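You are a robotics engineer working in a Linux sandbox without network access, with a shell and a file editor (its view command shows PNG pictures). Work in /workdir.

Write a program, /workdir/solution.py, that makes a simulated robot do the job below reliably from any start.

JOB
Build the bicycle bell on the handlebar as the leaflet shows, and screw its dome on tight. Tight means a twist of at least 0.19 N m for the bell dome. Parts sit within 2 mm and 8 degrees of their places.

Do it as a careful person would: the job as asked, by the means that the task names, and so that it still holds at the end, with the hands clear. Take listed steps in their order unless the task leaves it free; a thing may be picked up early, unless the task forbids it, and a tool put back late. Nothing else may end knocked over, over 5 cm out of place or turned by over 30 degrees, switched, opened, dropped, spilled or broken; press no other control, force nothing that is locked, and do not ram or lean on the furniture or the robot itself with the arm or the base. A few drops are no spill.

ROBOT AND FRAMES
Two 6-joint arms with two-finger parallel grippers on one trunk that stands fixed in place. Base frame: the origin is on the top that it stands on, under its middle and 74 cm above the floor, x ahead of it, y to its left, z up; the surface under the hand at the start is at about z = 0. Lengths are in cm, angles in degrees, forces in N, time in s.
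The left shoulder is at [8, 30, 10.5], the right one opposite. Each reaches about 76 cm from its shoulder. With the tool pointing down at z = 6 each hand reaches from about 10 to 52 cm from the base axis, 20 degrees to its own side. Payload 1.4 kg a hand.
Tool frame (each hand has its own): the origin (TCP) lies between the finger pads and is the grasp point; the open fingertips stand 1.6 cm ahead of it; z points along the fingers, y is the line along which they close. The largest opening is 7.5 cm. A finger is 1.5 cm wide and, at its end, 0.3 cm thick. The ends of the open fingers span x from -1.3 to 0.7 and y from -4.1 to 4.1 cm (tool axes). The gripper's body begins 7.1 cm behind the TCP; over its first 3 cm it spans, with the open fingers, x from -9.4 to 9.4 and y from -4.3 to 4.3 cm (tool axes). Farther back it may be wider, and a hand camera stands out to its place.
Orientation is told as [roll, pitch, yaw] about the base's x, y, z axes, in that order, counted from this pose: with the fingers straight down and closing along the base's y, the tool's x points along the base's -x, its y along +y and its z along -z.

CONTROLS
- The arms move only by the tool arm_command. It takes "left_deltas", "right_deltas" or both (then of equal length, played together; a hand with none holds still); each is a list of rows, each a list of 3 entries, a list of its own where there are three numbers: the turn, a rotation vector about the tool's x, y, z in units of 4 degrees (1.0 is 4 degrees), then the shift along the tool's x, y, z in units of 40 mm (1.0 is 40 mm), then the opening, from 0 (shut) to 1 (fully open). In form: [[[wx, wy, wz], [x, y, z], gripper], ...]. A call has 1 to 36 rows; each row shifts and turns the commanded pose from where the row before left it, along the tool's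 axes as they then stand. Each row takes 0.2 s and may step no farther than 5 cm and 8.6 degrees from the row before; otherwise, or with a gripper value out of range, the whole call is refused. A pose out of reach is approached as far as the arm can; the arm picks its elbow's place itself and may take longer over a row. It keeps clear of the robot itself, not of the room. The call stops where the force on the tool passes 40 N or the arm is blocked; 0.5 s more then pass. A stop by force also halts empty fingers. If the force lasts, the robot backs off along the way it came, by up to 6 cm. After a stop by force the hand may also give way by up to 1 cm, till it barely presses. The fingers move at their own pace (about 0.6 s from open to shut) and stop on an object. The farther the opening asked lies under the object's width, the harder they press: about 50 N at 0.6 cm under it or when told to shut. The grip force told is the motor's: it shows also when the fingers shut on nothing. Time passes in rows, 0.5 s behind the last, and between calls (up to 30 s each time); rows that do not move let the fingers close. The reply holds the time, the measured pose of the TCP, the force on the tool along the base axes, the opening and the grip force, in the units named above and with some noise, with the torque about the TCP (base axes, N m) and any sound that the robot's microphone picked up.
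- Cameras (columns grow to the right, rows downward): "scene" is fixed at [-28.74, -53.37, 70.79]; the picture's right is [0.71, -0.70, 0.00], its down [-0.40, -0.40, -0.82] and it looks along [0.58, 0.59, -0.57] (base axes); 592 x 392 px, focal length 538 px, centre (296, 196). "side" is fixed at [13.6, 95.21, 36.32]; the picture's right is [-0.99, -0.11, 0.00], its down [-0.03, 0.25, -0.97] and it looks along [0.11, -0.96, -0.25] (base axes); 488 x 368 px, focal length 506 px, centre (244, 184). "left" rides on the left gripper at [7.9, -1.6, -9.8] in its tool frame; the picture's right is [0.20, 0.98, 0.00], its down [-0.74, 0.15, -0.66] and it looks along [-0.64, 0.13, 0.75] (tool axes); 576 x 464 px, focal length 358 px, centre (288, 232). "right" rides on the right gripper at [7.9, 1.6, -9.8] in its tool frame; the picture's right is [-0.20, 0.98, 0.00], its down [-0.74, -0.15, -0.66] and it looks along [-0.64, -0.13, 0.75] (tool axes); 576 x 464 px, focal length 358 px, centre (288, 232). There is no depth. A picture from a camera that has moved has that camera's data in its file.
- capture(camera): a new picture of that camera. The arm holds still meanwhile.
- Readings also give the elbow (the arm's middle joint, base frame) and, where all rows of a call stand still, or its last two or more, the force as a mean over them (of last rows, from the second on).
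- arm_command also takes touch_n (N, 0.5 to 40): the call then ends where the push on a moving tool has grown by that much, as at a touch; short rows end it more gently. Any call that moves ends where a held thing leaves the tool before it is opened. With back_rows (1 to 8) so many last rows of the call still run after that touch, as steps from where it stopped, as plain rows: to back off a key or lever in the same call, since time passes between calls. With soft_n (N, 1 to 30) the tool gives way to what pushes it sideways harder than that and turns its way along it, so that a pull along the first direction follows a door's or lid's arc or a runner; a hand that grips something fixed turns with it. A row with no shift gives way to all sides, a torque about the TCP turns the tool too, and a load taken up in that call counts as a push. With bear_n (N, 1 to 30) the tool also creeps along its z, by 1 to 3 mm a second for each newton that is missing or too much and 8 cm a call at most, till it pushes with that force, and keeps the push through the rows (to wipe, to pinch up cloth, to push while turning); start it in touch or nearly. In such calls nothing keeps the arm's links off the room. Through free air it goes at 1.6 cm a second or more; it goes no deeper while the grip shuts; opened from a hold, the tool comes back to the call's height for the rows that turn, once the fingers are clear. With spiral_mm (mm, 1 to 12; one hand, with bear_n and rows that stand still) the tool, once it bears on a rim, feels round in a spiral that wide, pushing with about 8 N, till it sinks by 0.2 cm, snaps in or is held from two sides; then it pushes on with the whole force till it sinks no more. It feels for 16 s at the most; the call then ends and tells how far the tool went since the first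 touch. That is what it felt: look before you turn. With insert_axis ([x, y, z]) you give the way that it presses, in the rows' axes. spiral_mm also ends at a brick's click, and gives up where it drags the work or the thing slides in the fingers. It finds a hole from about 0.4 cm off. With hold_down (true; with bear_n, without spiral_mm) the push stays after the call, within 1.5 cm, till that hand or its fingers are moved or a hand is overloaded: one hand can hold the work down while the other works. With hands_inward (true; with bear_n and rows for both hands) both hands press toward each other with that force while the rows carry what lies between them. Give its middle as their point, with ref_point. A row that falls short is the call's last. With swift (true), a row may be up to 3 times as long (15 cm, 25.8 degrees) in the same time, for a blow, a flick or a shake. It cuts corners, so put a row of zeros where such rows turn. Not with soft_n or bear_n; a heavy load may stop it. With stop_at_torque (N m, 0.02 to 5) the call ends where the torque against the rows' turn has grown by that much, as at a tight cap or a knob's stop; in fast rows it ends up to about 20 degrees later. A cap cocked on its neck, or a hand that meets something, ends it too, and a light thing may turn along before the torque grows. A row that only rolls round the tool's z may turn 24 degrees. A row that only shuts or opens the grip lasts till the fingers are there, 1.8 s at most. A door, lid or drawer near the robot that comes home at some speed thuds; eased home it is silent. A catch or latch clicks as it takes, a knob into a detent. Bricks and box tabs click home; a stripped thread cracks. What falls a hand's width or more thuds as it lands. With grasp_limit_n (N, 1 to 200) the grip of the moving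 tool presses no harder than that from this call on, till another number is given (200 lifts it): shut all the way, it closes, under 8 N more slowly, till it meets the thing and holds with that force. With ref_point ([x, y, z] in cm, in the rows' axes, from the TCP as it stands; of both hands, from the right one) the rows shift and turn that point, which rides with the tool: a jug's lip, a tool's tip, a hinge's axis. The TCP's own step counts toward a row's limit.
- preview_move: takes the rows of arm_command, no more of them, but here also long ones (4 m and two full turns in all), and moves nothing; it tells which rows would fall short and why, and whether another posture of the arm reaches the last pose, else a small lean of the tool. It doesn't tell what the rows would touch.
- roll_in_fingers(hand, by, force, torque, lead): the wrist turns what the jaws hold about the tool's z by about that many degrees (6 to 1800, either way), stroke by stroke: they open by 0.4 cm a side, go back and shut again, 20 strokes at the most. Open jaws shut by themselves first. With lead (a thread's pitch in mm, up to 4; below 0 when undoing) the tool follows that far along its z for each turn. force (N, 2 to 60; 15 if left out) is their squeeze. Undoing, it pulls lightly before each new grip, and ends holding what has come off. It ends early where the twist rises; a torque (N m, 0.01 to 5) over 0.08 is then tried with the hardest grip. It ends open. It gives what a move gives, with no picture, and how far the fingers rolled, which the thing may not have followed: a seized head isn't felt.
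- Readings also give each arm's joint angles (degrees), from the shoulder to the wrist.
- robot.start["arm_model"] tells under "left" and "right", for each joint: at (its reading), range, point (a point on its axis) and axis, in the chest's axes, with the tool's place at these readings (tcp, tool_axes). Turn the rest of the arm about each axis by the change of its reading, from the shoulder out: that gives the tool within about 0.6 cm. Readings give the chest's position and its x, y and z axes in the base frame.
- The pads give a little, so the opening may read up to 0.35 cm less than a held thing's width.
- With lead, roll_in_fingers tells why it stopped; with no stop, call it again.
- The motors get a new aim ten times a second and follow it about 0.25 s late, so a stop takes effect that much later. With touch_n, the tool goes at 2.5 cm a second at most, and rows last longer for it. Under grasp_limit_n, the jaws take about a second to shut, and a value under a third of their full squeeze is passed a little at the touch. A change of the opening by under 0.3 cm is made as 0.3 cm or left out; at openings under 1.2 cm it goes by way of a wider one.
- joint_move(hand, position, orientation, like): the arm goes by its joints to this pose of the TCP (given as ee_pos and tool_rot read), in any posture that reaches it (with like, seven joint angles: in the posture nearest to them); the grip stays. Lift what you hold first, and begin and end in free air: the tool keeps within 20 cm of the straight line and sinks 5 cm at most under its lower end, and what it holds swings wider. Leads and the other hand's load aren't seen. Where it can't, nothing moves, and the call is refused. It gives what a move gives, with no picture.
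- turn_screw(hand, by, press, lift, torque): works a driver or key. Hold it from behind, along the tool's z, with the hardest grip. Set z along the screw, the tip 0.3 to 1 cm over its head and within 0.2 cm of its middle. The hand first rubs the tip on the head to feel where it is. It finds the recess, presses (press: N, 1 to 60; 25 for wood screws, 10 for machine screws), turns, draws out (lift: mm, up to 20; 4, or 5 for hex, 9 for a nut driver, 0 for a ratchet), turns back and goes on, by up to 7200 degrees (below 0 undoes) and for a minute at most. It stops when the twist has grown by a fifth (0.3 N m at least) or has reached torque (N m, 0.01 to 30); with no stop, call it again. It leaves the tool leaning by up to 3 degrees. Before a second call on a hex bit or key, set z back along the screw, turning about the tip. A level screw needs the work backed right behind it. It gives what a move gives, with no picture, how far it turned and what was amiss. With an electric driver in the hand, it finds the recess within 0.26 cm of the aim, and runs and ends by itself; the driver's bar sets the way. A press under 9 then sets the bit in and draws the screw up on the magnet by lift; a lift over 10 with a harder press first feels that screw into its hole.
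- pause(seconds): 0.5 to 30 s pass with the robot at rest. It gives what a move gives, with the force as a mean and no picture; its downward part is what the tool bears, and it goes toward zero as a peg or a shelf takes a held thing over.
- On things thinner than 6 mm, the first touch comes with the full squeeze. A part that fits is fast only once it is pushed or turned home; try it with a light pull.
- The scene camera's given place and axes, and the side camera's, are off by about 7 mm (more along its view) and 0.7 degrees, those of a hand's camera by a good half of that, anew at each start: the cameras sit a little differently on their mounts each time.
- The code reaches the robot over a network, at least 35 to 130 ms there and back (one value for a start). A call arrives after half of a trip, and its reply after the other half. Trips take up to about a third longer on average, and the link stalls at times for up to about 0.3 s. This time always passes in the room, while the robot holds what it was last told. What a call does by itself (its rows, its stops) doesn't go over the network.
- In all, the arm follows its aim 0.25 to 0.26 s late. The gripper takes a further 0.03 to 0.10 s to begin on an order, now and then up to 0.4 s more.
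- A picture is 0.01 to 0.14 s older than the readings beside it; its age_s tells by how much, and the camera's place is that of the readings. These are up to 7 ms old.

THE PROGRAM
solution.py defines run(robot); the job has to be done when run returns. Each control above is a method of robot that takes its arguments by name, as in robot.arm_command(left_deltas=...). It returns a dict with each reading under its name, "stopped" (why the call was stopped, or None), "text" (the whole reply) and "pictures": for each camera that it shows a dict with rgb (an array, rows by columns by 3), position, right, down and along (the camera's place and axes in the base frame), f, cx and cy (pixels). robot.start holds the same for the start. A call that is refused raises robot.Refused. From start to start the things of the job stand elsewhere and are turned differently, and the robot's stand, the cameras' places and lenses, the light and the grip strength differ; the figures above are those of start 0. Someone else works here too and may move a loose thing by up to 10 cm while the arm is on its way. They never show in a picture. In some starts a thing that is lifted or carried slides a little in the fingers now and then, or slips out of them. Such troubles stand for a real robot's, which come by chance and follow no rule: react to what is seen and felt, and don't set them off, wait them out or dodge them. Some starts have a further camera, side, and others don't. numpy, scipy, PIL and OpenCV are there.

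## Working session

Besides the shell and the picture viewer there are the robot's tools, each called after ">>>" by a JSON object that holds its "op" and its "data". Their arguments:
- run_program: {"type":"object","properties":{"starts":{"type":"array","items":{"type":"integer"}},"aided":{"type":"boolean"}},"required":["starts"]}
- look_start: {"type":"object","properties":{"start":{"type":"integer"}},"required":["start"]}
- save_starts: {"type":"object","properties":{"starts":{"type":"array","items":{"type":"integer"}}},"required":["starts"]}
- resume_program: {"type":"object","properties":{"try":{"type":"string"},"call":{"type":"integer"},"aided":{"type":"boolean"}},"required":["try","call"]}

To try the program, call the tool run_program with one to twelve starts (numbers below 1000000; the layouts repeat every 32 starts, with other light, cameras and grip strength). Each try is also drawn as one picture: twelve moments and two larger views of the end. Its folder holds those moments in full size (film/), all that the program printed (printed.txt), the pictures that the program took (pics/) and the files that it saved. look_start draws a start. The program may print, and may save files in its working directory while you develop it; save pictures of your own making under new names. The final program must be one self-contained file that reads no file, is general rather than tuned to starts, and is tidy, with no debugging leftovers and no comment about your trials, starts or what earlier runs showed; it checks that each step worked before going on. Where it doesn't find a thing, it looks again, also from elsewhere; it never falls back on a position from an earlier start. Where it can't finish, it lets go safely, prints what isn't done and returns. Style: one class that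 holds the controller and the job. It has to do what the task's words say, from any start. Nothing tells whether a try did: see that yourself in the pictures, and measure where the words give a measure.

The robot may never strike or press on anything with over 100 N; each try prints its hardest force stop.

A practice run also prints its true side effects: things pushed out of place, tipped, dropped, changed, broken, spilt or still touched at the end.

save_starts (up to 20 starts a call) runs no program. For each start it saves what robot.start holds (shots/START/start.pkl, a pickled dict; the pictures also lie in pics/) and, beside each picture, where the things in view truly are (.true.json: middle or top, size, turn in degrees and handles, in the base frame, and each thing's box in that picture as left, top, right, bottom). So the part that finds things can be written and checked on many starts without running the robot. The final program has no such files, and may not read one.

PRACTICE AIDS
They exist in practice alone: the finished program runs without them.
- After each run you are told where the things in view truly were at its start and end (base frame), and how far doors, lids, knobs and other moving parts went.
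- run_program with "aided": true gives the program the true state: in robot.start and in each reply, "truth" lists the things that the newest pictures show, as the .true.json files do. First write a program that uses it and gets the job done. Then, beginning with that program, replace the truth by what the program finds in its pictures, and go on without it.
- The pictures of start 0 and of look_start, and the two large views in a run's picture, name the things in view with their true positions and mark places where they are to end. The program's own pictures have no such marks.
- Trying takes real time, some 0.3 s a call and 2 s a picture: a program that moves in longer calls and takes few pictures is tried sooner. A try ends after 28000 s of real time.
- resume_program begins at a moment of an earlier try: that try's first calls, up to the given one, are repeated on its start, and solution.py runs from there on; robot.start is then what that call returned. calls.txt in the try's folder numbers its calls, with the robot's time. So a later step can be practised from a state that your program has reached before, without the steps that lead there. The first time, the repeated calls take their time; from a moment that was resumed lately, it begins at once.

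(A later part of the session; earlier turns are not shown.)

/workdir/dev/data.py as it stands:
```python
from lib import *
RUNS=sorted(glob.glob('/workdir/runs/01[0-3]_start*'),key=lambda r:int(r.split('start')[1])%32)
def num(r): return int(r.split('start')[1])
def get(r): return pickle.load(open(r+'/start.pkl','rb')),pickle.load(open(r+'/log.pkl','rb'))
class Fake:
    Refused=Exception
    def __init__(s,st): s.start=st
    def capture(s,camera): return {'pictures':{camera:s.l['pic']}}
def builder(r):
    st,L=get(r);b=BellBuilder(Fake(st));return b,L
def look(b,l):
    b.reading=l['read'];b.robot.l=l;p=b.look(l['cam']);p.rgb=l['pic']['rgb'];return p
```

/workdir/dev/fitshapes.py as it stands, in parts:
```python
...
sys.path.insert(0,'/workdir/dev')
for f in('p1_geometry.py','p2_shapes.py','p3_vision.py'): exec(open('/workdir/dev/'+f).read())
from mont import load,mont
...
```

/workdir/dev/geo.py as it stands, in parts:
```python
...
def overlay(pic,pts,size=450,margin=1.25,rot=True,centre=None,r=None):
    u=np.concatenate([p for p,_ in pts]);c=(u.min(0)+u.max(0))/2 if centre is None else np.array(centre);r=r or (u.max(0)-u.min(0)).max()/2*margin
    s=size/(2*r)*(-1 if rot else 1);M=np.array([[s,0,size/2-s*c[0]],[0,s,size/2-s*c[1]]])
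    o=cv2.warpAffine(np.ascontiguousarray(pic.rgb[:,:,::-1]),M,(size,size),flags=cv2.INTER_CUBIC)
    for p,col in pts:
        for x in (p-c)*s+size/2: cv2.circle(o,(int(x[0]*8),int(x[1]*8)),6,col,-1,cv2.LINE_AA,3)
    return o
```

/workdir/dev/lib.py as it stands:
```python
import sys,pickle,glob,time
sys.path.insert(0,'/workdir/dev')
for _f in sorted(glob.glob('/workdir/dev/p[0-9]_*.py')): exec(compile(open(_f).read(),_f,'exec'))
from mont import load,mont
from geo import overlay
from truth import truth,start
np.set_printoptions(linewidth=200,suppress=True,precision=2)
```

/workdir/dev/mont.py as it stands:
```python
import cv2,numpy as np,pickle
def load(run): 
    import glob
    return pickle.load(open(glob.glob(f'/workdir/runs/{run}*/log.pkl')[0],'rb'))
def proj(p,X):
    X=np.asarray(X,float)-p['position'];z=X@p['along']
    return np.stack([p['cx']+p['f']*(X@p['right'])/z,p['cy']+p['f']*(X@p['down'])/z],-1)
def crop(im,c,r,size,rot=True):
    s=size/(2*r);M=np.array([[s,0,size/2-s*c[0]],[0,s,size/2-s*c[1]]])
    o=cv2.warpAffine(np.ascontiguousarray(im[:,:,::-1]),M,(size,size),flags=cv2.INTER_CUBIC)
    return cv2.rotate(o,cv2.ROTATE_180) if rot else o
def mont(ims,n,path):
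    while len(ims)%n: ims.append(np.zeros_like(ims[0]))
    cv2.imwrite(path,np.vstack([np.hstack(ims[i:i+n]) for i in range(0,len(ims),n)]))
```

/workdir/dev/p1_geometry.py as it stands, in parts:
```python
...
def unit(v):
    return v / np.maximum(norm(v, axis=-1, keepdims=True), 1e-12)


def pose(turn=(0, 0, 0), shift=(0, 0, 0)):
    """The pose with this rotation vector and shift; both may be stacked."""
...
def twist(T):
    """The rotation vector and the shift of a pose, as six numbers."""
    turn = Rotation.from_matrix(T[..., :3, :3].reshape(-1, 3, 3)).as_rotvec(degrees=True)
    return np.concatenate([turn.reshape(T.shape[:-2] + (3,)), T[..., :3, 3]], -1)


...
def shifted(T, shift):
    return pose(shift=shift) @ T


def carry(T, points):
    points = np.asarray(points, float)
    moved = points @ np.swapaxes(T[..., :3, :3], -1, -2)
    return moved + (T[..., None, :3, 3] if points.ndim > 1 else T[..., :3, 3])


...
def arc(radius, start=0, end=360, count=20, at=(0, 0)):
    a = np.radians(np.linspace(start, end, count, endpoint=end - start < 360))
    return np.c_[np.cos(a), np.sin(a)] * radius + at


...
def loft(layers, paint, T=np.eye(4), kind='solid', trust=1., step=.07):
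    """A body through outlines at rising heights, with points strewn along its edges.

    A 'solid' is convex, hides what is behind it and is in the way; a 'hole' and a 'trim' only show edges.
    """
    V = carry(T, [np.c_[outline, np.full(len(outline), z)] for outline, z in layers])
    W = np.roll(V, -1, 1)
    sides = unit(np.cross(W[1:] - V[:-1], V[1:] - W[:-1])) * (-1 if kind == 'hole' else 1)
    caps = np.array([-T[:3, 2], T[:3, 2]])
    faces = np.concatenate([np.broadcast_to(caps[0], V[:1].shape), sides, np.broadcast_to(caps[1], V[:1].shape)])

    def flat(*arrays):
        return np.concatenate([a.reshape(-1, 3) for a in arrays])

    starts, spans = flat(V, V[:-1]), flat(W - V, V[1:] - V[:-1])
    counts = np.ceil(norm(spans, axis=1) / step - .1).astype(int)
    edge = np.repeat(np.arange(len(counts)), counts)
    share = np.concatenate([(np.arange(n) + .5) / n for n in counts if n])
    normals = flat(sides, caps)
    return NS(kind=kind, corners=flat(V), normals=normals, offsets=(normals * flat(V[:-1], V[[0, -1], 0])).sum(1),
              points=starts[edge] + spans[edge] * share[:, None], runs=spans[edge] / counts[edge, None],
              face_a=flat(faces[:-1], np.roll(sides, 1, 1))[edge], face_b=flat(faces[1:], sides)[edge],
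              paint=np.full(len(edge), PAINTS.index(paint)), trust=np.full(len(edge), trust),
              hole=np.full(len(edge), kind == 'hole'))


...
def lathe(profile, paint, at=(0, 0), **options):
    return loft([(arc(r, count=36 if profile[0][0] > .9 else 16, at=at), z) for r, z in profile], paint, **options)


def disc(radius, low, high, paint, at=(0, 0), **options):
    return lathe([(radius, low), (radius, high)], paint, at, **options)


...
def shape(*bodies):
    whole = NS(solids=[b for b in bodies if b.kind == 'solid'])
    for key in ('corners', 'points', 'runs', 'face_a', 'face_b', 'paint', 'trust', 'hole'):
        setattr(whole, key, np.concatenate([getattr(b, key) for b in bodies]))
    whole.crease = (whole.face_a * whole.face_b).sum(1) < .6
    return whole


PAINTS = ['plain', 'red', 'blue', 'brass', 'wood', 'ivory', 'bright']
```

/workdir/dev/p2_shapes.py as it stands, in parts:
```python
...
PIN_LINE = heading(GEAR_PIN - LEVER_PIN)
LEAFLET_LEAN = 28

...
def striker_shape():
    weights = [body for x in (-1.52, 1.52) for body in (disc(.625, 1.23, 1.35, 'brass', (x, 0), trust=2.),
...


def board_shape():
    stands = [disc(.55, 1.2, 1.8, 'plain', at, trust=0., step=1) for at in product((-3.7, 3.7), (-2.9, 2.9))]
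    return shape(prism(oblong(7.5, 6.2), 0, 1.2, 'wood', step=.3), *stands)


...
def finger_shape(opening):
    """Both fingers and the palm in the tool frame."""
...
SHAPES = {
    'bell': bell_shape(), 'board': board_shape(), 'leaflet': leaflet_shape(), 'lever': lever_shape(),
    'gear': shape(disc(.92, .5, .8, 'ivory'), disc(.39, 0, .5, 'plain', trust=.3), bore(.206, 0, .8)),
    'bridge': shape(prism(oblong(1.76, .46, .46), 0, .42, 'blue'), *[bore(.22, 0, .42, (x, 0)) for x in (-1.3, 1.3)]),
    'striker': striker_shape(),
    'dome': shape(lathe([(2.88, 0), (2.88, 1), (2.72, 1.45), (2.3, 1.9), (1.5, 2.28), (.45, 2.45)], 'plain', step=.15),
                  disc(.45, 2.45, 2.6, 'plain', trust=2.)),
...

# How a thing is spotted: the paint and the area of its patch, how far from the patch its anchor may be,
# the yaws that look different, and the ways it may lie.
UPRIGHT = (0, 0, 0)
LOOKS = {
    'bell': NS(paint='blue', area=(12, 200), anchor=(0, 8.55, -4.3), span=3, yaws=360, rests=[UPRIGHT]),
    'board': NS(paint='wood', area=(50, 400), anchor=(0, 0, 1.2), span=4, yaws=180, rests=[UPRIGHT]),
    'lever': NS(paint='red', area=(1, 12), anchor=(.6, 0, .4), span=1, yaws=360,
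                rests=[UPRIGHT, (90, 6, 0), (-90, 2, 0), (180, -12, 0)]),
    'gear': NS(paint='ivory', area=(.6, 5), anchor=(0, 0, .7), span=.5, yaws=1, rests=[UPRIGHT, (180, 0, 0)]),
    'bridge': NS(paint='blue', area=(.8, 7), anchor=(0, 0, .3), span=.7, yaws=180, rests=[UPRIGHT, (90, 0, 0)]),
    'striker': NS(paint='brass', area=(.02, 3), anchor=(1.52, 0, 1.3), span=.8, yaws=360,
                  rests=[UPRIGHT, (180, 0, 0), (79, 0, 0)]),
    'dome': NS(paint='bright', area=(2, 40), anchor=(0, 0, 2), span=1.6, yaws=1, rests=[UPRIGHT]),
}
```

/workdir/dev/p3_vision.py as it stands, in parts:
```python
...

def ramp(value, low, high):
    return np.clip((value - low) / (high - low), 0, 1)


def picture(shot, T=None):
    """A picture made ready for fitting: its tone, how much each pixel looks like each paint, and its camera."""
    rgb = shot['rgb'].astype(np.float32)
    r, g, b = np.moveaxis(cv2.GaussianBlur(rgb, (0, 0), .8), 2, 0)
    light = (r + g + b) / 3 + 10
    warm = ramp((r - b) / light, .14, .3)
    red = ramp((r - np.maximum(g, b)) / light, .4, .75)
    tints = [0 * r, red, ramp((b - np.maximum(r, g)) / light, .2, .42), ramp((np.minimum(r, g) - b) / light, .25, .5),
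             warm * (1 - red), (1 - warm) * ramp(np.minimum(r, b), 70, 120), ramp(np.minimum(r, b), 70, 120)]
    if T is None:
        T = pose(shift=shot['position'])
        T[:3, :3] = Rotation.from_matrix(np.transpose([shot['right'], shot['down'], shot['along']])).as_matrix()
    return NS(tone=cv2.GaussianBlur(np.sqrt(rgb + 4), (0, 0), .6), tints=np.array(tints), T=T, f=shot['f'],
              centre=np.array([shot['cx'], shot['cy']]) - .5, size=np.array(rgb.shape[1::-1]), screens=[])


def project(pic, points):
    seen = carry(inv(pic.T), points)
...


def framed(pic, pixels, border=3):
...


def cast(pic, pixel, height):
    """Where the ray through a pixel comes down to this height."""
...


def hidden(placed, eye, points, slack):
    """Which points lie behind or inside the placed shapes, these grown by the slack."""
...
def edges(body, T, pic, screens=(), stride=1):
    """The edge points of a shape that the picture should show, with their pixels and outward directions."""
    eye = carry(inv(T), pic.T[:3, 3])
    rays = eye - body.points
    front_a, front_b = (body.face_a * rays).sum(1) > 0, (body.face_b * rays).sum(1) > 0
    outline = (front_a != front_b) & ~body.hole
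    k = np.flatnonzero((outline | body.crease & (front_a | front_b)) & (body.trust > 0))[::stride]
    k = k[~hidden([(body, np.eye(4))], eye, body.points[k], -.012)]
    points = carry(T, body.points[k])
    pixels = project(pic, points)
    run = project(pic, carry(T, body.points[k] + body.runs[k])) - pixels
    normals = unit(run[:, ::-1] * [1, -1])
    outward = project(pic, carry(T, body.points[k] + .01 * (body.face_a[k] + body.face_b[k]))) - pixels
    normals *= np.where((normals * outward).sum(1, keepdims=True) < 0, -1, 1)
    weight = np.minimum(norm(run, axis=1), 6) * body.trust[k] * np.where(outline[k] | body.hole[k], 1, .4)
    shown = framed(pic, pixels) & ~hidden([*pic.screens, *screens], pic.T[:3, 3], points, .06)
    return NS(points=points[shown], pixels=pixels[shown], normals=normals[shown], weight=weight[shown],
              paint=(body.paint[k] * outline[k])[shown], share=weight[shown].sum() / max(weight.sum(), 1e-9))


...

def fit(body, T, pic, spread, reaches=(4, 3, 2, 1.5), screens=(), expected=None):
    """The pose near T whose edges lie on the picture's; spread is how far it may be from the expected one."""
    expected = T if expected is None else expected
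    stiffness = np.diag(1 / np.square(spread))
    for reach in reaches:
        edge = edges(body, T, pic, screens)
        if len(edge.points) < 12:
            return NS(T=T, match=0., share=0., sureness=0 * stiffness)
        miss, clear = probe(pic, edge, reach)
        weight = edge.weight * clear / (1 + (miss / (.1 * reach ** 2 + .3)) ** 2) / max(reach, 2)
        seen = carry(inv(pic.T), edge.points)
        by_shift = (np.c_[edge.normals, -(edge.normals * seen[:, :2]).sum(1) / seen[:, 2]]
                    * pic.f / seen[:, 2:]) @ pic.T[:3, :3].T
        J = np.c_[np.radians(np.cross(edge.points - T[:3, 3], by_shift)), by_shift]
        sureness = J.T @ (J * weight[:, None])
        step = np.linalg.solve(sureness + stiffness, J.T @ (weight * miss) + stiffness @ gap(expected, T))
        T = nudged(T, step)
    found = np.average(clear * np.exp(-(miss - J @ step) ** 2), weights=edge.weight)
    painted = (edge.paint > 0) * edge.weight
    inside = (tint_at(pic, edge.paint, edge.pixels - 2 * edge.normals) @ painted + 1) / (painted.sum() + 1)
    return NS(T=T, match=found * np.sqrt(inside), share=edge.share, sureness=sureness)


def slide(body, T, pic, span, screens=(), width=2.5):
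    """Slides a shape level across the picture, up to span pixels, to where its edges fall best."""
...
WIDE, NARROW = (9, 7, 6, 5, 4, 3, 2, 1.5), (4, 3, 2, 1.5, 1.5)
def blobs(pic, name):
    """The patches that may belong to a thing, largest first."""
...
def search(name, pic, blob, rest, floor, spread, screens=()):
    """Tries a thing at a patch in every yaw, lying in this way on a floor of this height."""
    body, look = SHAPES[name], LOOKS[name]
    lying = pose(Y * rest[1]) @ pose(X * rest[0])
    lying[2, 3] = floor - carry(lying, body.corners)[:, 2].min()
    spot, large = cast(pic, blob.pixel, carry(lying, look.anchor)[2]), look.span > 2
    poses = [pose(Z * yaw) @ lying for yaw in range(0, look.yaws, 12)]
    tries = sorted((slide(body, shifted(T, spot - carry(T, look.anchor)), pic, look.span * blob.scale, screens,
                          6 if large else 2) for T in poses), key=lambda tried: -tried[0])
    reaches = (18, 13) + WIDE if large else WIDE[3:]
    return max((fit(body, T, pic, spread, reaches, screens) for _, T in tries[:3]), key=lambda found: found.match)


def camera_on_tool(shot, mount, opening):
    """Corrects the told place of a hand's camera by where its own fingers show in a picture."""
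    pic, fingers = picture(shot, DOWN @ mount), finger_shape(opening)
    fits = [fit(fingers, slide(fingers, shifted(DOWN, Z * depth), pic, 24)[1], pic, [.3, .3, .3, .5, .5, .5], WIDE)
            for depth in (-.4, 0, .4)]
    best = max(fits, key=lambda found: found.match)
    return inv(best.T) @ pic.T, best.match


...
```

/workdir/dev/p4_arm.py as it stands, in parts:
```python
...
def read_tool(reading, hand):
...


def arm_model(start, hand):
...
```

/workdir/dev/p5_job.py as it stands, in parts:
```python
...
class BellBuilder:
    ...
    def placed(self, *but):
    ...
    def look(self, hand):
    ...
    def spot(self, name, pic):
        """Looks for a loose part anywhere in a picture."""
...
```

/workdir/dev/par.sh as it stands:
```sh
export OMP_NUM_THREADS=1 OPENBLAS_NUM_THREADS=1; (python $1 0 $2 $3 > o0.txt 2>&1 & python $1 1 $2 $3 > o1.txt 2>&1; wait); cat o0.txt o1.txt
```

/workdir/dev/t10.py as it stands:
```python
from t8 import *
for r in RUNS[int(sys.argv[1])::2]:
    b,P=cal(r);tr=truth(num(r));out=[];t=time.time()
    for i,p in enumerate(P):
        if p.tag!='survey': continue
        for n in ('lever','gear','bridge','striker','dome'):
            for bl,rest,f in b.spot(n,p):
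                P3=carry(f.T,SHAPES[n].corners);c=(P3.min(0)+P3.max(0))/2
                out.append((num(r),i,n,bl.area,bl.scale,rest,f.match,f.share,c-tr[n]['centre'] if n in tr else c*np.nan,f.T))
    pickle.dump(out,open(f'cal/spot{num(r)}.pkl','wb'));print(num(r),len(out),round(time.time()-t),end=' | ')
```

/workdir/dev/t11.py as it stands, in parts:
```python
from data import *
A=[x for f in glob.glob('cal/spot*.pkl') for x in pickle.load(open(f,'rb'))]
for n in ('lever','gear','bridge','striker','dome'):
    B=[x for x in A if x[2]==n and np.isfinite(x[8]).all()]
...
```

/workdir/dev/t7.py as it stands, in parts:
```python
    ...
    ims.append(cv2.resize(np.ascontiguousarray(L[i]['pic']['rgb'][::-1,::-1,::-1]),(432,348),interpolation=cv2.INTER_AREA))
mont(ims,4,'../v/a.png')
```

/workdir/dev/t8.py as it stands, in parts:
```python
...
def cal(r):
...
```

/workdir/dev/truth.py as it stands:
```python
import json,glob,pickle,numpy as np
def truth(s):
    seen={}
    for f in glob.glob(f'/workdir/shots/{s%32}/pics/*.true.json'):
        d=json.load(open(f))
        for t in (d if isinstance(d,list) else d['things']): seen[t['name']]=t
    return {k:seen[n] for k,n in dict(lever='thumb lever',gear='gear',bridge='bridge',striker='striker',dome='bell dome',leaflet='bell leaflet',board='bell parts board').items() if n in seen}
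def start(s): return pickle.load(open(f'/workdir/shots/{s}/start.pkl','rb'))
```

```bash
cd /workdir/dev; cat > v3.py <<'E'
from t8 import *
A=[x for f in glob.glob('cal/spot*.pkl') for x in pickle.load(open(f,'rb'))]
ims=[];C={}
def get_(n):
    if n not in C: C[n]=cal([r for r in RUNS if num(r)==n][0])
    return C[n]
def show(x):
    b,P=get_(x[0]);p=P[x[1]];e=edges(SHAPES[x[2]],x[9],p,stride=4)
    im=overlay(p,[(e.pixels,(0,255,0))],200,1.6);cv2.putText(im,f'{x[0]} {x[1]} {x[6]:.2f}',(3,14),0,.5,(0,255,255));ims.append(im)
B=[x for x in A if x[2]=='dome']
for n in(37,35,51,55,58,40,50,49):
    show(max([x for x in B if x[0]==n and norm(x[8])<2.2],key=lambda x:x[6]*x[7]))
for x in sorted([x for x in B if norm(x[8])>3],key=lambda x:-x[6]*x[7])[:8]: show(x)
for n in(0,32,51,52):
    b,P=get_(n);c=np.array(truth(n)['striker']['centre']);k=[]
    for i,p in enumerate(P):
        u=project(p,c)
        if framed(p,u,15) and not hidden(p.screens+b.placed(),p.T[:3,3],c[None],.3)[0]: k.append((norm(c-p.T[:3,3]),i,u))
    for d,i,u in sorted(k,key=lambda k:k[0])[:2]+[]:
        p=P[i];ims.append(overlay(p,[(u[None]+1000,(0,0,0))],200,centre=u,r=4*p.f/d))
        r,g,bb=np.moveaxis(cv2.GaussianBlur(p.rgb.astype(np.float32),(0,0),.8),2,0);y=(np.minimum(r,g)-bb)/((r+g+bb)/3+10)
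        q=NS(rgb=np.dstack([np.clip((y+.2)*400,0,255).astype(np.uint8)]*3));im=overlay(q,[(u[None]+1000,(0,0,0))],200,centre=u,r=4*p.f/d)
        x0,y0=u.astype(int);w=y[max(y0-30,0):y0+30,max(x0-30,0):x0+30]
        cv2.putText(im,f'{n} {np.median(w):.2f} {w.max():.2f} s{y[200:].std():.2f}',(3,14),0,.5,(0,255,255));ims.append(im)
mont(ims,8,'../v/a.png')
E
python v3.py
```

```text
(no output)
```

View /workdir/v/a.png

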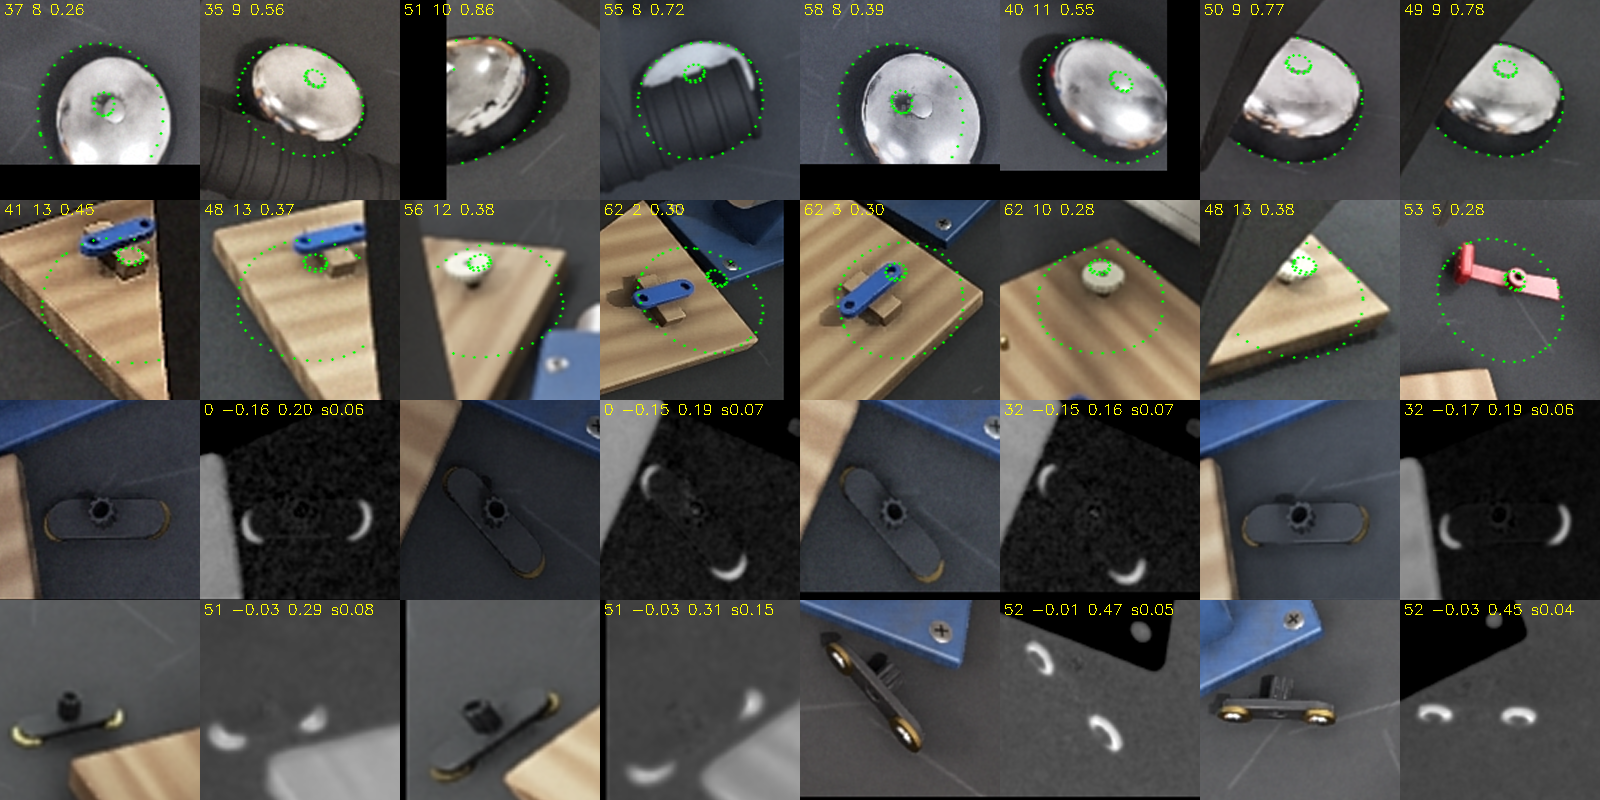

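```bash
cd /workdir/dev; cat > v4.py <<'E'
from lib import *
L=load('006');ims=[]
for i in range(21,28):
    l=L[i];p=picture(l['pic']);p.rgb=l['pic']['rgb']
    m=(p.tints[5]>.5).astype(np.uint8);n,lab,st,c=cv2.connectedComponentsWithStats(m)
    u0=project(p,np.array([22.8,-19.9,1.5]));k=1+np.argmin(norm(c[1:]-u0,axis=1)+1e3*(st[1:,4]<800));d=norm(p.T[:3,3]-[22.8,-19.9,1.5])
    q=NS(rgb=(np.sqrt(p.rgb/255.)*255).astype(np.uint8))
    ims.append(overlay(q,[(c[k][None]+1000,(0,0,0))],420,centre=c[k],r=4.2*p.f/d))
mont(ims,4,'../v/a.png');print(json.dumps(truth(0)['dome']) if 0 else truth(0)['dome'])
E
python v4.py
```

```text
{'name': 'bell dome', 'centre': [22.8, -19.9, 1.3], 'size': [5.8, 5.7, 2.6], 'yaw': 95.0, 'tilt': 0, 'foot_top_z': [0.0, 2.6]}
```

View /workdir/v/a.png

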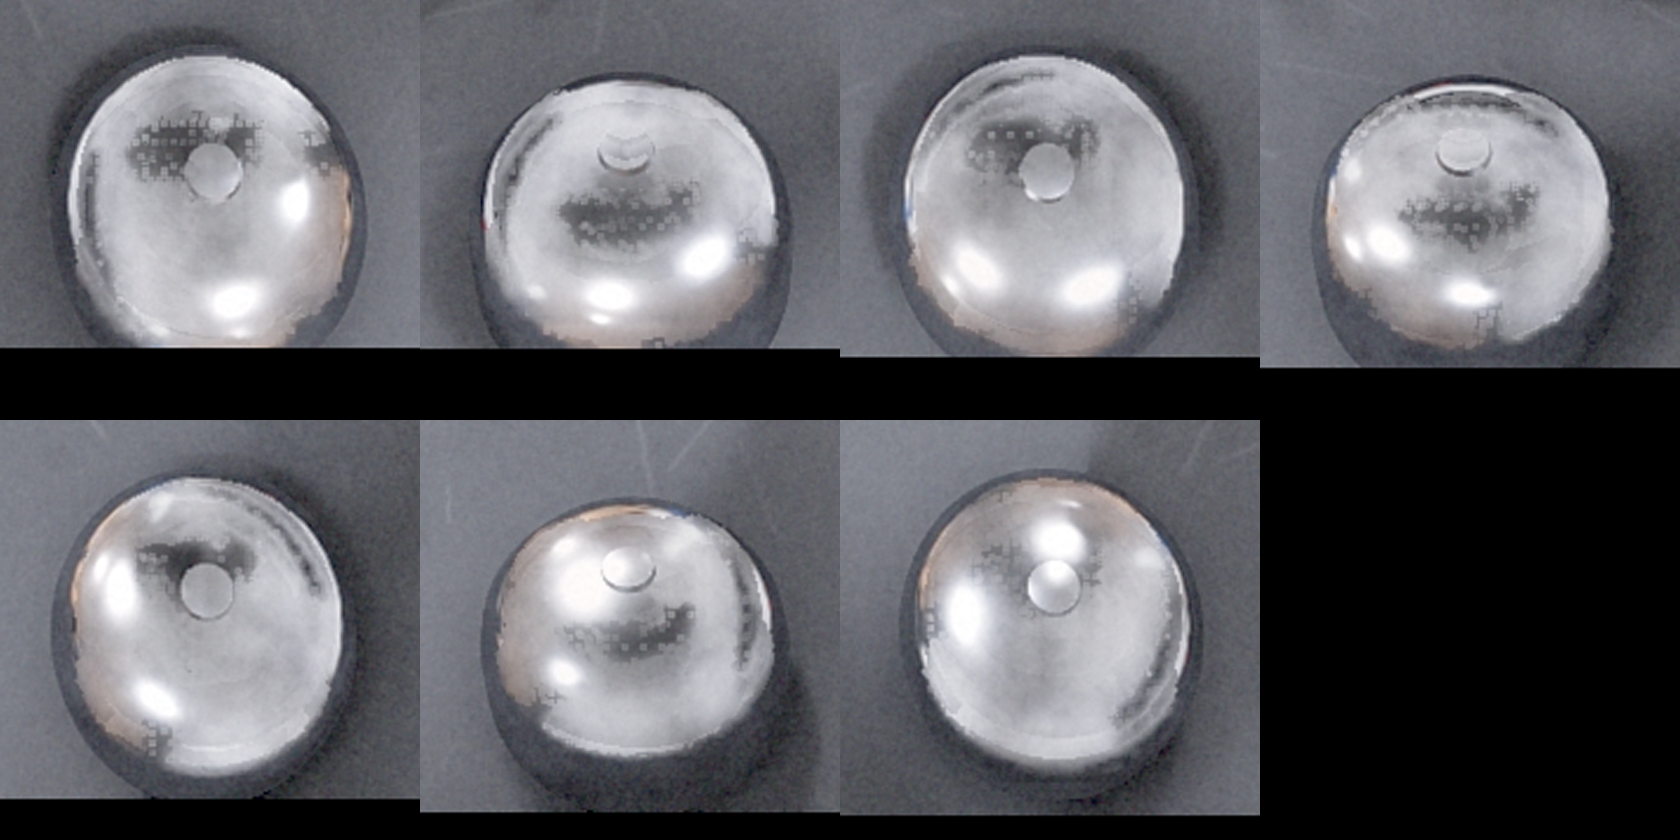

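```bash
cd /workdir/dev; python - <<'E'
s=open('p1_geometry.py').read()
s=s.replace("""    A 'solid' is convex, hides what is behind it and is in the way; a 'hole' and a 'trim' only show edges.
""","""    A 'solid' is convex, hides what is behind it and is in the way; a 'hole', a 'trim' and a 'mirror' only show edges.
""")
s=s.replace("hole=np.full(len(edge), kind == 'hole'))","hole=np.full(len(edge), kind == 'hole'), mirror=np.full(len(edge), kind == 'mirror'))")
s=s.replace("'trust', 'hole'):","'trust', 'hole', 'mirror'):")
open('p1_geometry.py','w').write(s)
s=open('p2_shapes.py').read()
s=s.replace('''def board_shape''','''def dome_shape():
    def profile(count):
        return [(DOME_RADIUS, 0), *(arc(1, 0, 81, count) * [DOME_RADIUS, 1.4] + [0, 1.05])]

    return shape(lathe(profile(4), 'plain', trust=0., step=1), lathe(profile(22), 'plain', kind='mirror', step=.25),
                 disc(.45, 2.42, 2.56, 'plain', trust=2.))


def board_shape''')
i=s.index("    'striker': striker_shape(),\n");j=s.index("}\n",i)
s=s[:i]+"    'striker': striker_shape(), 'dome': dome_shape(),\n"+s[j:]
s=s.replace("LEAFLET_LEAN = 28","DOME_RADIUS = 2.88\nLEAFLET_LEAN = 28").replace("'dome': NS(paint='bright'","'dome': NS(paint='ivory'")
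open('p2_shapes.py','w').write(s)
s=open('p3_vision.py').read()
s=s.replace('''    tints = [0 * r, red, ramp((b - np.maximum(r, g)) / light, .2, .42), ramp((np.minimum(r, g) - b) / light, .25, .5),
''','''    yellow = (np.minimum(r, g) - b) / light
    brass = ramp(cv2.morphologyEx(yellow.clip(np.median(yellow)), cv2.MORPH_TOPHAT, np.ones((27, 27))), .08, .24)
    tints = [0 * r, red, ramp((b - np.maximum(r, g)) / light, .2, .42), brass,
''')
s=s.replace('''    rays = eye - body.points
    front_a, front_b = (body.face_a * rays).sum(1) > 0, (body.face_b * rays).sum(1) > 0
    outline = (front_a != front_b) & ~body.hole
    k = np.flatnonzero((outline | body.crease & (front_a | front_b)) & (body.trust > 0))[::stride]
''','''    rays, faces = unit(eye - body.points), np.array([body.face_a, body.face_b])
    facing = (faces * rays).sum(2)
    front, skyward = facing > 0, 2 * facing * (faces @ T[2, :3]) > rays @ T[2, :3]
    outline = (front[0] != front[1]) & ~body.hole
    horizon = (skyward[0] != skyward[1]) & body.mirror & front.all(0)
    k = np.flatnonzero((outline | horizon | body.crease & front.any(0)) & (body.trust > 0))[::stride]
''')
s=s.replace('''body.trust[k] * np.where(outline[k] | body.hole[k], 1, .4)
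''','''body.trust[k] * np.where(outline | horizon | body.hole, 1, .4)[k]
    paint = np.where(horizon, PAINTS.index('ivory'), body.paint * outline)[k]
''').replace("paint=(body.paint[k] * outline[k])[shown]","paint=paint[shown]")
open('p3_vision.py','w').write(s)
E
cat > v4.py <<'E'
from lib import *
L=load('006');ims=[];m=SHAPES['dome']
for i in range(21,28):
    l=L[i];p=picture(l['pic']);p.rgb=l['pic']['rgb'];p.screens=[(finger_shape(7.5),read_tool(l['read'],l['cam']))]
    bl=min(blobs(p,'dome'),key=lambda b:norm(b.spot[:2]-[22.8,-19.9]))
    f=search('dome',p,bl,UPRIGHT,0,[2,2,1,2,2,1]);print(twist(f.T),f.match)
    q=NS(rgb=(np.sqrt(p.rgb/255.)*255).astype(np.uint8))
    ims.append(overlay(q,[(edges(m,f.T,p).pixels,(0,255,0))],420))
mont(ims,4,'../v/a.png')
E
python v4.py
```

```text
[  1.63  -1.13   0.38  22.69 -20.01   0.25] 0.279809295321135
[  1.92   1.16   0.43  22.76 -19.7    0.39] 0.31961953099927803
[  2.21   3.63  -0.17  23.   -19.77  -0.11] 0.3077490747464144
[  0.99  -1.58  -0.17  23.74 -19.27  -0.07] 0.2910326011411687
[ -0.88   2.09  -0.62  23.   -19.2   -0.05] 0.3266615383736123
[ -1.11  -0.66   0.4   22.98 -19.26   0.43] 0.3650117910322574
[ -0.8   -0.38  -0.14  22.47 -18.86   0.15] 0.3138186285035159
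```

View /workdir/v/a.png

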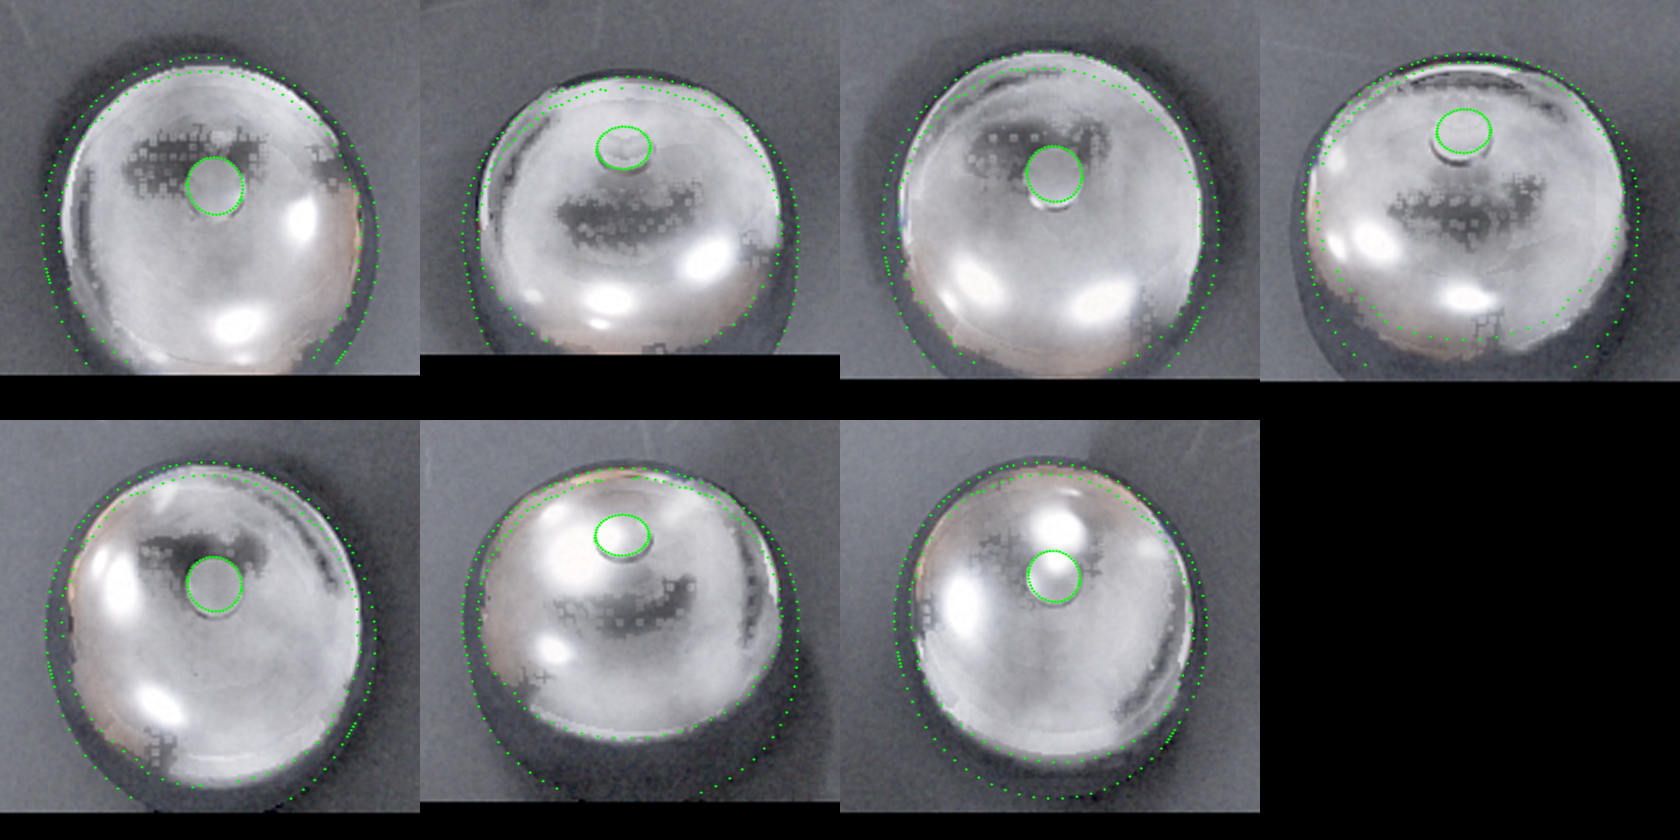

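```bash
cd /workdir/dev; sed -i 's/> rays @ T\[2, :3\]$/> rays @ T[2, :3] - HORIZON_DIP/' p3_vision.py; sed -i 's/^def ramp/HORIZON_DIP = .1  # how far under the level a mirror shows the far edge of the table\n\n\ndef ramp/' p3_vision.py
cat > m_dome.py <<'E'
from t8 import *
import lib
from scipy.optimize import minimize
L=load('006');V=[]
for i in range(21,28):
    l=L[i];p=picture(l['pic']);p.rgb=l['pic']['rgb'];p.screens=[(finger_shape(7.5),read_tool(l['read'],l['cam']))]
    bl=min(blobs(p,'dome'),key=lambda b:norm(b.spot[:2]-[22.8,-19.9]));V.append([p,search('dome',p,bl,UPRIGHT,0,[2,2,1,2,2,1]).T])
A=[x for f in glob.glob('cal/spot*.pkl') for x in pickle.load(open(f,'rb')) if x[2]=='dome' and norm(x[8])<2 and x[7]>.9 and x[4]>13]
seen=set()
for x in A:
    if x[0] in seen or len(seen)>=11: continue
    seen.add(x[0]);b,P=cal([r for r in RUNS if num(r)==x[0]][0]);V.append([P[x[1]],x[9]])
def mk(x):
    z0,H,e,dip,br,bz=x;lib.HORIZON_DIP=dip
    def profile(count): return [(2.88,0),*(arc(1,0,81,count)**e*[2.88,H-z0]+[0,z0])]
    return shape(lathe(profile(4),'plain',trust=0.,step=1),lathe(profile(22),'plain',kind='mirror',step=.25),disc(br,H,bz,'plain',trust=2.))
def cost(x):
    m=mk(x);return -np.mean([fit(m,T,p,[1,1,1,2,2,1],(4,3,2,1.5)).match for p,T in V])
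x=np.array([1.05,2.45,1,.1,.45,2.58]);d=np.array([.15,.08,.08,.07,.02,.05]);c=cost(x);print(c)
for it in range(4):
    for k in range(6):
        for sg in(1,-1):
            while True:
                y=x.copy();y[k]+=sg*d[k];cy=cost(y)
                if cy<c: x,c=y,cy
                else: break
    m=mk(x)
    for v in V: v[1]=fit(m,v[1],v[0],[1,1,1,2,2,1],WIDE[2:]).T
    c=cost(x);d*=.7;print(x,c,flush=True)
ims=[]
for p,T in V[:15]:
    q=NS(rgb=(np.sqrt(p.rgb/255.)*255).astype(np.uint8));ims.append(overlay(q,[(edges(m,T,p).pixels,(0,255,0))],330))
mont(ims,5,'../v/a.png')
E
time python m_dome.py
```

```text
-0.35182294471630376
[0.9  2.61 0.76 0.1  0.45 2.63] -0.4618743730282426
[0.8  2.61 0.65 0.05 0.46 2.63] -0.4863368877726832
[0.87 2.61 0.69 0.05 0.46 2.63] -0.4875488455307416
[0.87 2.61 0.74 0.08 0.46 2.63] -0.48043395270258304
real	0m15.480s
user	0m15.290s
sys	0m0.352s
```

View /workdir/v/a.png

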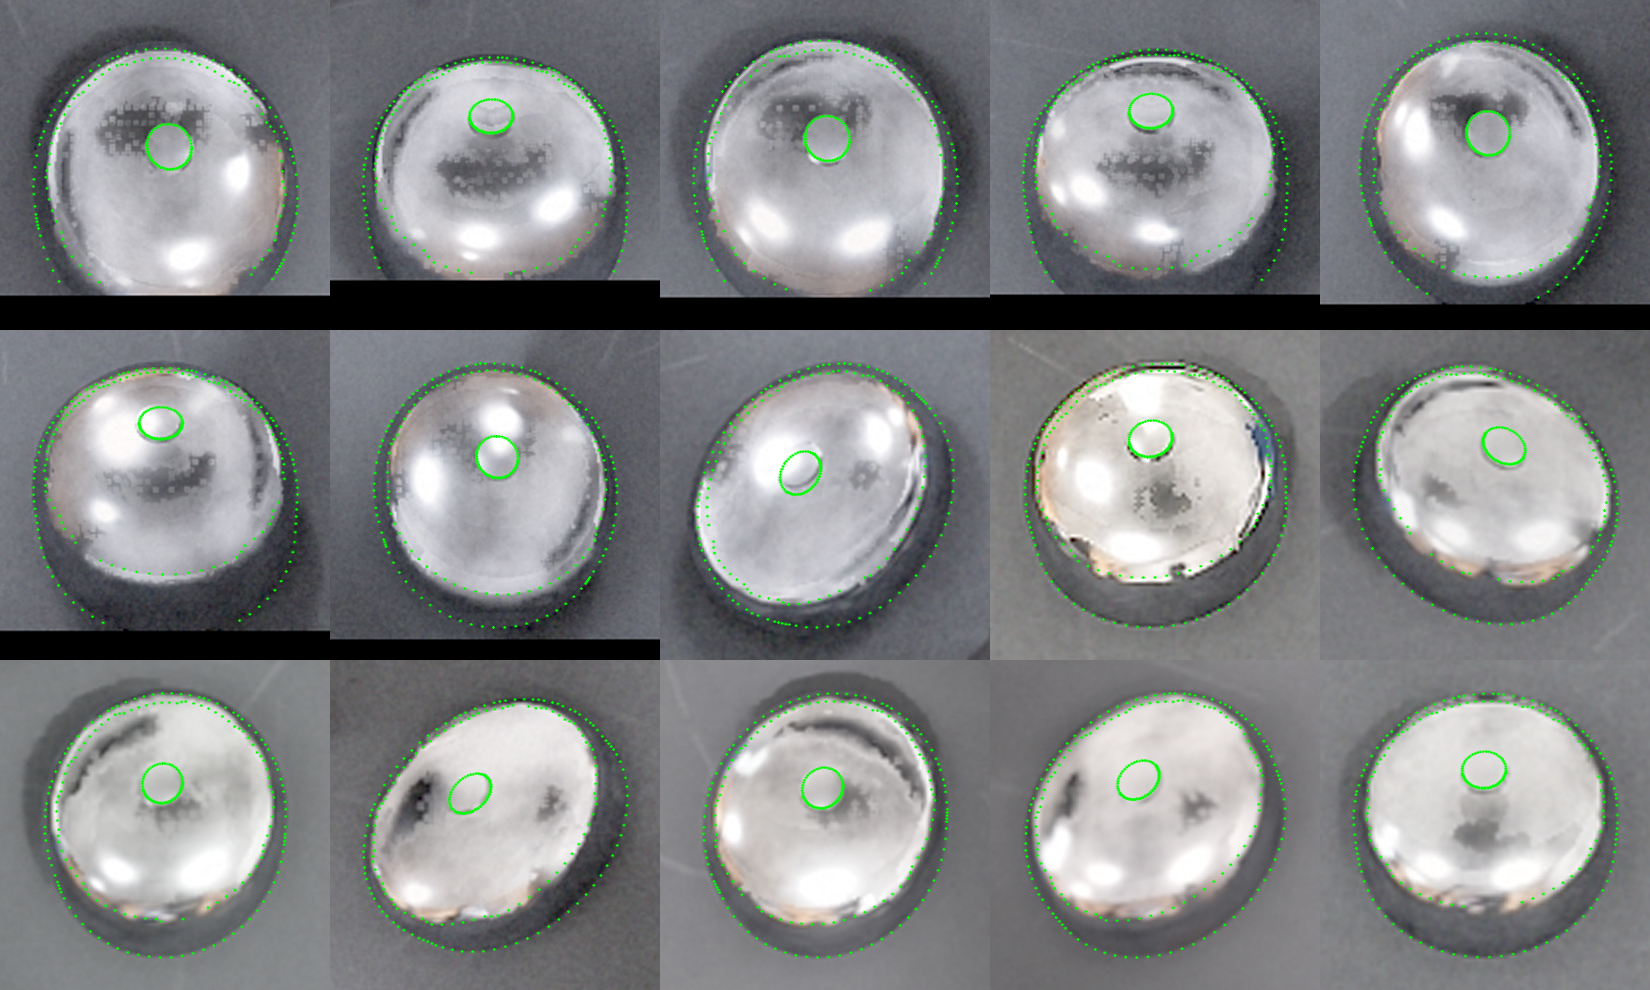

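```bash
cd /workdir/dev; python - <<'E'
s=open('p2_shapes.py').read()
s=s.replace("arc(1, 0, 81, count) * [DOME_RADIUS, 1.4] + [0, 1.05]","arc(1, 0, 81, count) ** .74 * [DOME_RADIUS, 1.7] + [0, .87]").replace("disc(.45, 2.42, 2.56, 'plain', trust=2.)","disc(.46, 2.56, 2.6, 'plain', trust=2.)")
open('p2_shapes.py','w').write(s)
E
sed -i "s/for n in ('lever','gear','bridge','striker','dome'):/for n in ('striker','dome'):/" t10.py t11.py; time bash par.sh t10.py; python t11.py | sed 's/np.float64//g; s/np.float32//g'
```

```text
32 182 20 | 33 119 15 | 35 179 24 | 37 164 21 | 39 156 22 | 41 137 19 | 43 143 18 | 13 87 11 | 47 188 23 | 49 167 23 | 51 64 8 | 53 133 18 | 55 194 28 | 57 189 26 | 59 153 22 | 61 196 25 | 63 143 20 | 0 176 21 | 34 128 16 | 36 123 16 | 38 209 26 | 40 140 19 | 42 169 25 | 44 126 16 | 46 156 20 | 48 185 22 | 50 142 17 | 52 163 22 | 54 161 25 | 56 116 17 | 58 192 25 | 60 133 18 | 62 187 27 | == striker 918 3423
 false top [(61, 12, (0.59), (1.0), 7, (3.0)), (61, 12, (0.58), (1.0), 7, (3.0)), (61, 12, (0.57), (1.0), 7, (4.0)), (61, 12, (0.52), (1.0), 7, (4.0)), (42, 4, (0.5), (1.0), 8, (2.0)), (42, 4, (0.49), (1.0), 9, (2.0)), (61, 10, (0.47), (1.0), 7, (3.0)), (61, 13, (0.47), (1.0), 7, (2.0))]
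 best 0:0.55(180) 32:0.58(180) 33:0.82 34:0.86 35:0.90 36:0.80 37:0.88 38:0.88 39:0.86 40:0.82 41:0.76 42:0.88 43:0.81 44:0.79 13:0.75 46:0.87 47:0.80 48:0.85 49:0.89 50:0.84 51:0.60(180) 52:0.67(79) 53:0.82 54:0.85 55:0.65 57:0.86 58:0.89 59:0.90 60:0.89 61:0.80 62:0.89 63:0.82
 missing []
 err [-0.35  0.09  0.25] [0.65 0.45 0.26]
== dome 134 523
 false top [(39, 11, (0.68), (1.0), 8, (2.0)), (60, 12, (0.23), (1.0), 7, (48.0)), (36, 10, (0.22), (0.8), 9, (51.0)), (58, 13, (0.18), (1.0), 9, (38.0)), (36, 13, (0.18), (1.0), 7, (52.0)), (39, 13, (0.24), (0.8), 9, (29.0)), (57, 1, (0.29), (0.6), 8, (111.0)), (59, 12, (0.17), (1.0), 7, (43.0))]
 best 0:0.67 32:0.65 33:0.52 34:0.53 35:0.41 36:0.51 37:0.34 38:0.69 39:0.65 40:0.42 41:0.49 42:0.67 43:0.59 44:0.63 13:0.47 46:0.60 47:0.47 48:0.67 49:0.49 50:0.47 51:0.23 52:0.68 53:0.70 54:0.57 55:0.25 56:0.47 57:0.55 58:0.34 59:0.47 60:0.57 61:0.58 62:0.57 63:0.55
 missing []
 err [-0.25 -0.15 -0.31] [0.65 0.39 0.15]
real	5m47.496s
user	11m13.825s
sys	0m0.820s
```

```bash
cd /workdir/dev; python - <<'E'
s=open('p2_shapes.py').read()
i=s.index("\n# How a thing is spotted")
s=s[:i]+'''
# How a thing is spotted: the paint and the area of its patch, how far from the patch its anchor may be,
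# the yaws that look different, the ways it may lie (roll and pitch), and how well its edges have to match.
UPRIGHT = (0, 0)
LOOKS = {
    'bell': NS(paint='blue', area=(12, 200), anchor=(0, 8.55, -4.3), span=3, yaws=360, rests=[UPRIGHT], match=.25),
    'board': NS(paint='wood', area=(50, 400), anchor=(0, 0, 1.2), span=4, yaws=180, rests=[UPRIGHT], match=.6),
    'lever': NS(paint='red', area=(1, 12), anchor=(.6, 0, .4), span=1, yaws=360,
                rests=[UPRIGHT, (90, -6), (-90, -2), (180, -12)], match=.5),
    'gear': NS(paint='ivory', area=(.6, 5), anchor=(0, 0, .7), span=.5, yaws=1,
               rests=[UPRIGHT, (180, 0)], match=.5),
    'bridge': NS(paint='blue', area=(.8, 7), anchor=(0, 0, .3), span=.7, yaws=180,
                 rests=[UPRIGHT, (90, 0)], match=.6),
    'striker': NS(paint='brass', area=(.02, 3), anchor=(1.52, 0, 1.3), span=.8, yaws=360,
                  rests=[UPRIGHT, (79, 0), (180, 0)], match=.45),
    'dome': NS(paint='ivory', area=(2, 40), anchor=(0, 0, 2), span=1.6, yaws=1, rests=[UPRIGHT], match=.3),
}


def lying(name, rest, floor=0.):
    """A thing's pose when it lies in this way on a floor of this height."""
    T = pose(Y * rest[1]) @ pose(X * rest[0])
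    return shifted(T, Z * (floor - carry(T, SHAPES[name].corners)[:, 2].min()))
'''
open('p2_shapes.py','w').write(s)
s=open('p3_vision.py').read()
s=s.replace('''    lying = pose(Y * rest[1]) @ pose(X * rest[0])
    lying[2, 3] = floor - carry(lying, body.corners)[:, 2].min()
    spot, large = cast(pic, blob.pixel, carry(lying, look.anchor)[2]), look.span > 2
    poses = [pose(Z * yaw) @ lying for yaw in range(0, look.yaws, 12)]
''','''    poses = pose(np.outer(range(0, look.yaws if rest == UPRIGHT else 360, 12), Z)) @ lying(name, rest, floor)
    spot, large = cast(pic, blob.pixel, carry(poses[0], look.anchor)[2]), look.span > 2
''')
s=s.replace('''screens=(), expected=None):
    """The pose near T whose edges lie on the picture's; spread is how far it may be from the expected one."""
    expected = T if expected is None else expected
    stiffness = np.diag(1 / np.square(spread))
''','''screens=(), expected=None, axes=np.eye(3)):
    """The pose near T whose edges lie on the picture's.

    spread tells how far it may be turned and shifted from the expected pose, along the given axes.
    """
    expected, axes = T if expected is None else expected, np.kron(np.eye(2), axes)
    stiffness = axes / np.square(spread) @ axes.T
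''')
s=s.replace('''def camera_on_tool''','''def measure(name, pic, expected, spread, screens=(), axes=np.eye(3)):
    """The pose of a thing that should be within a few millimetres of the expected one."""
    body = SHAPES[name]
    starts = [(expected, NARROW), (expected, WIDE), (slide(body, expected, pic, 15, screens)[1], WIDE[2:])]
    return max((fit(body, T, pic, spread, reaches, screens, expected, axes) for T, reaches in starts),
               key=lambda found: found.match)


def camera_on_tool''')
open('p3_vision.py','w').write(s)
E
python - <<'E'
import sys;sys.path.insert(0,'/workdir/dev')
from lib import *
from scipy.spatial import ConvexHull
for n in('lever','striker'):
    for rest in LOOKS[n].rests:
        P=carry(lying(n,rest),SHAPES[n].corners);low=P[P[:,2]<.04];print(n,rest,low.min(0),low.max(0))
a=arm_model(start(0),'right');print(a.limits,a.axes,a.points)
E
```

```text
lever (0, 0) [-2.17 -0.97  0.  ] [2.94 0.6  0.03]
lever (90, -6) [-2.11 -1.3   0.  ] [ 2.88 -0.    0.03]
lever (-90, -2) [-2.16  0.    0.  ] [2.92 1.3  0.04]
lever (180, -12) [-0.28 -0.6   0.  ] [2.77 0.95 0.04]
striker (0, 0) [-0.39 -0.39  0.  ] [0.39 0.39 0.  ]
striker (79, 0) [-1.52 -1.44  0.  ] [ 1.52 -0.07  0.04]
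striker (180, 0) [-1.81 -0.29  0.  ] [1.81 0.29 0.  ]
[[-148.  173.]
 [ -88.  118.]
 [   2.  175.]
 [ -88.   88.]
 [   2.  178.]
 [-118.  118.]] [[ 0.    0.    1.  ]
 [-0.01  1.    0.  ]
 [-0.01  1.    0.  ]
 [-0.01  1.    0.  ]
 [-1.   -0.01  0.03]
 [-0.03  0.01 -1.  ]] [[  5.99 -30.01   6.41]
 [  7.99 -29.99  10.5 ]
 [ 19.79 -29.91  34.12]
 [ 44.96 -29.73  35.78]
 [ 48.69 -29.71  28.27]
 [ 44.64 -29.72  24.86]]
```

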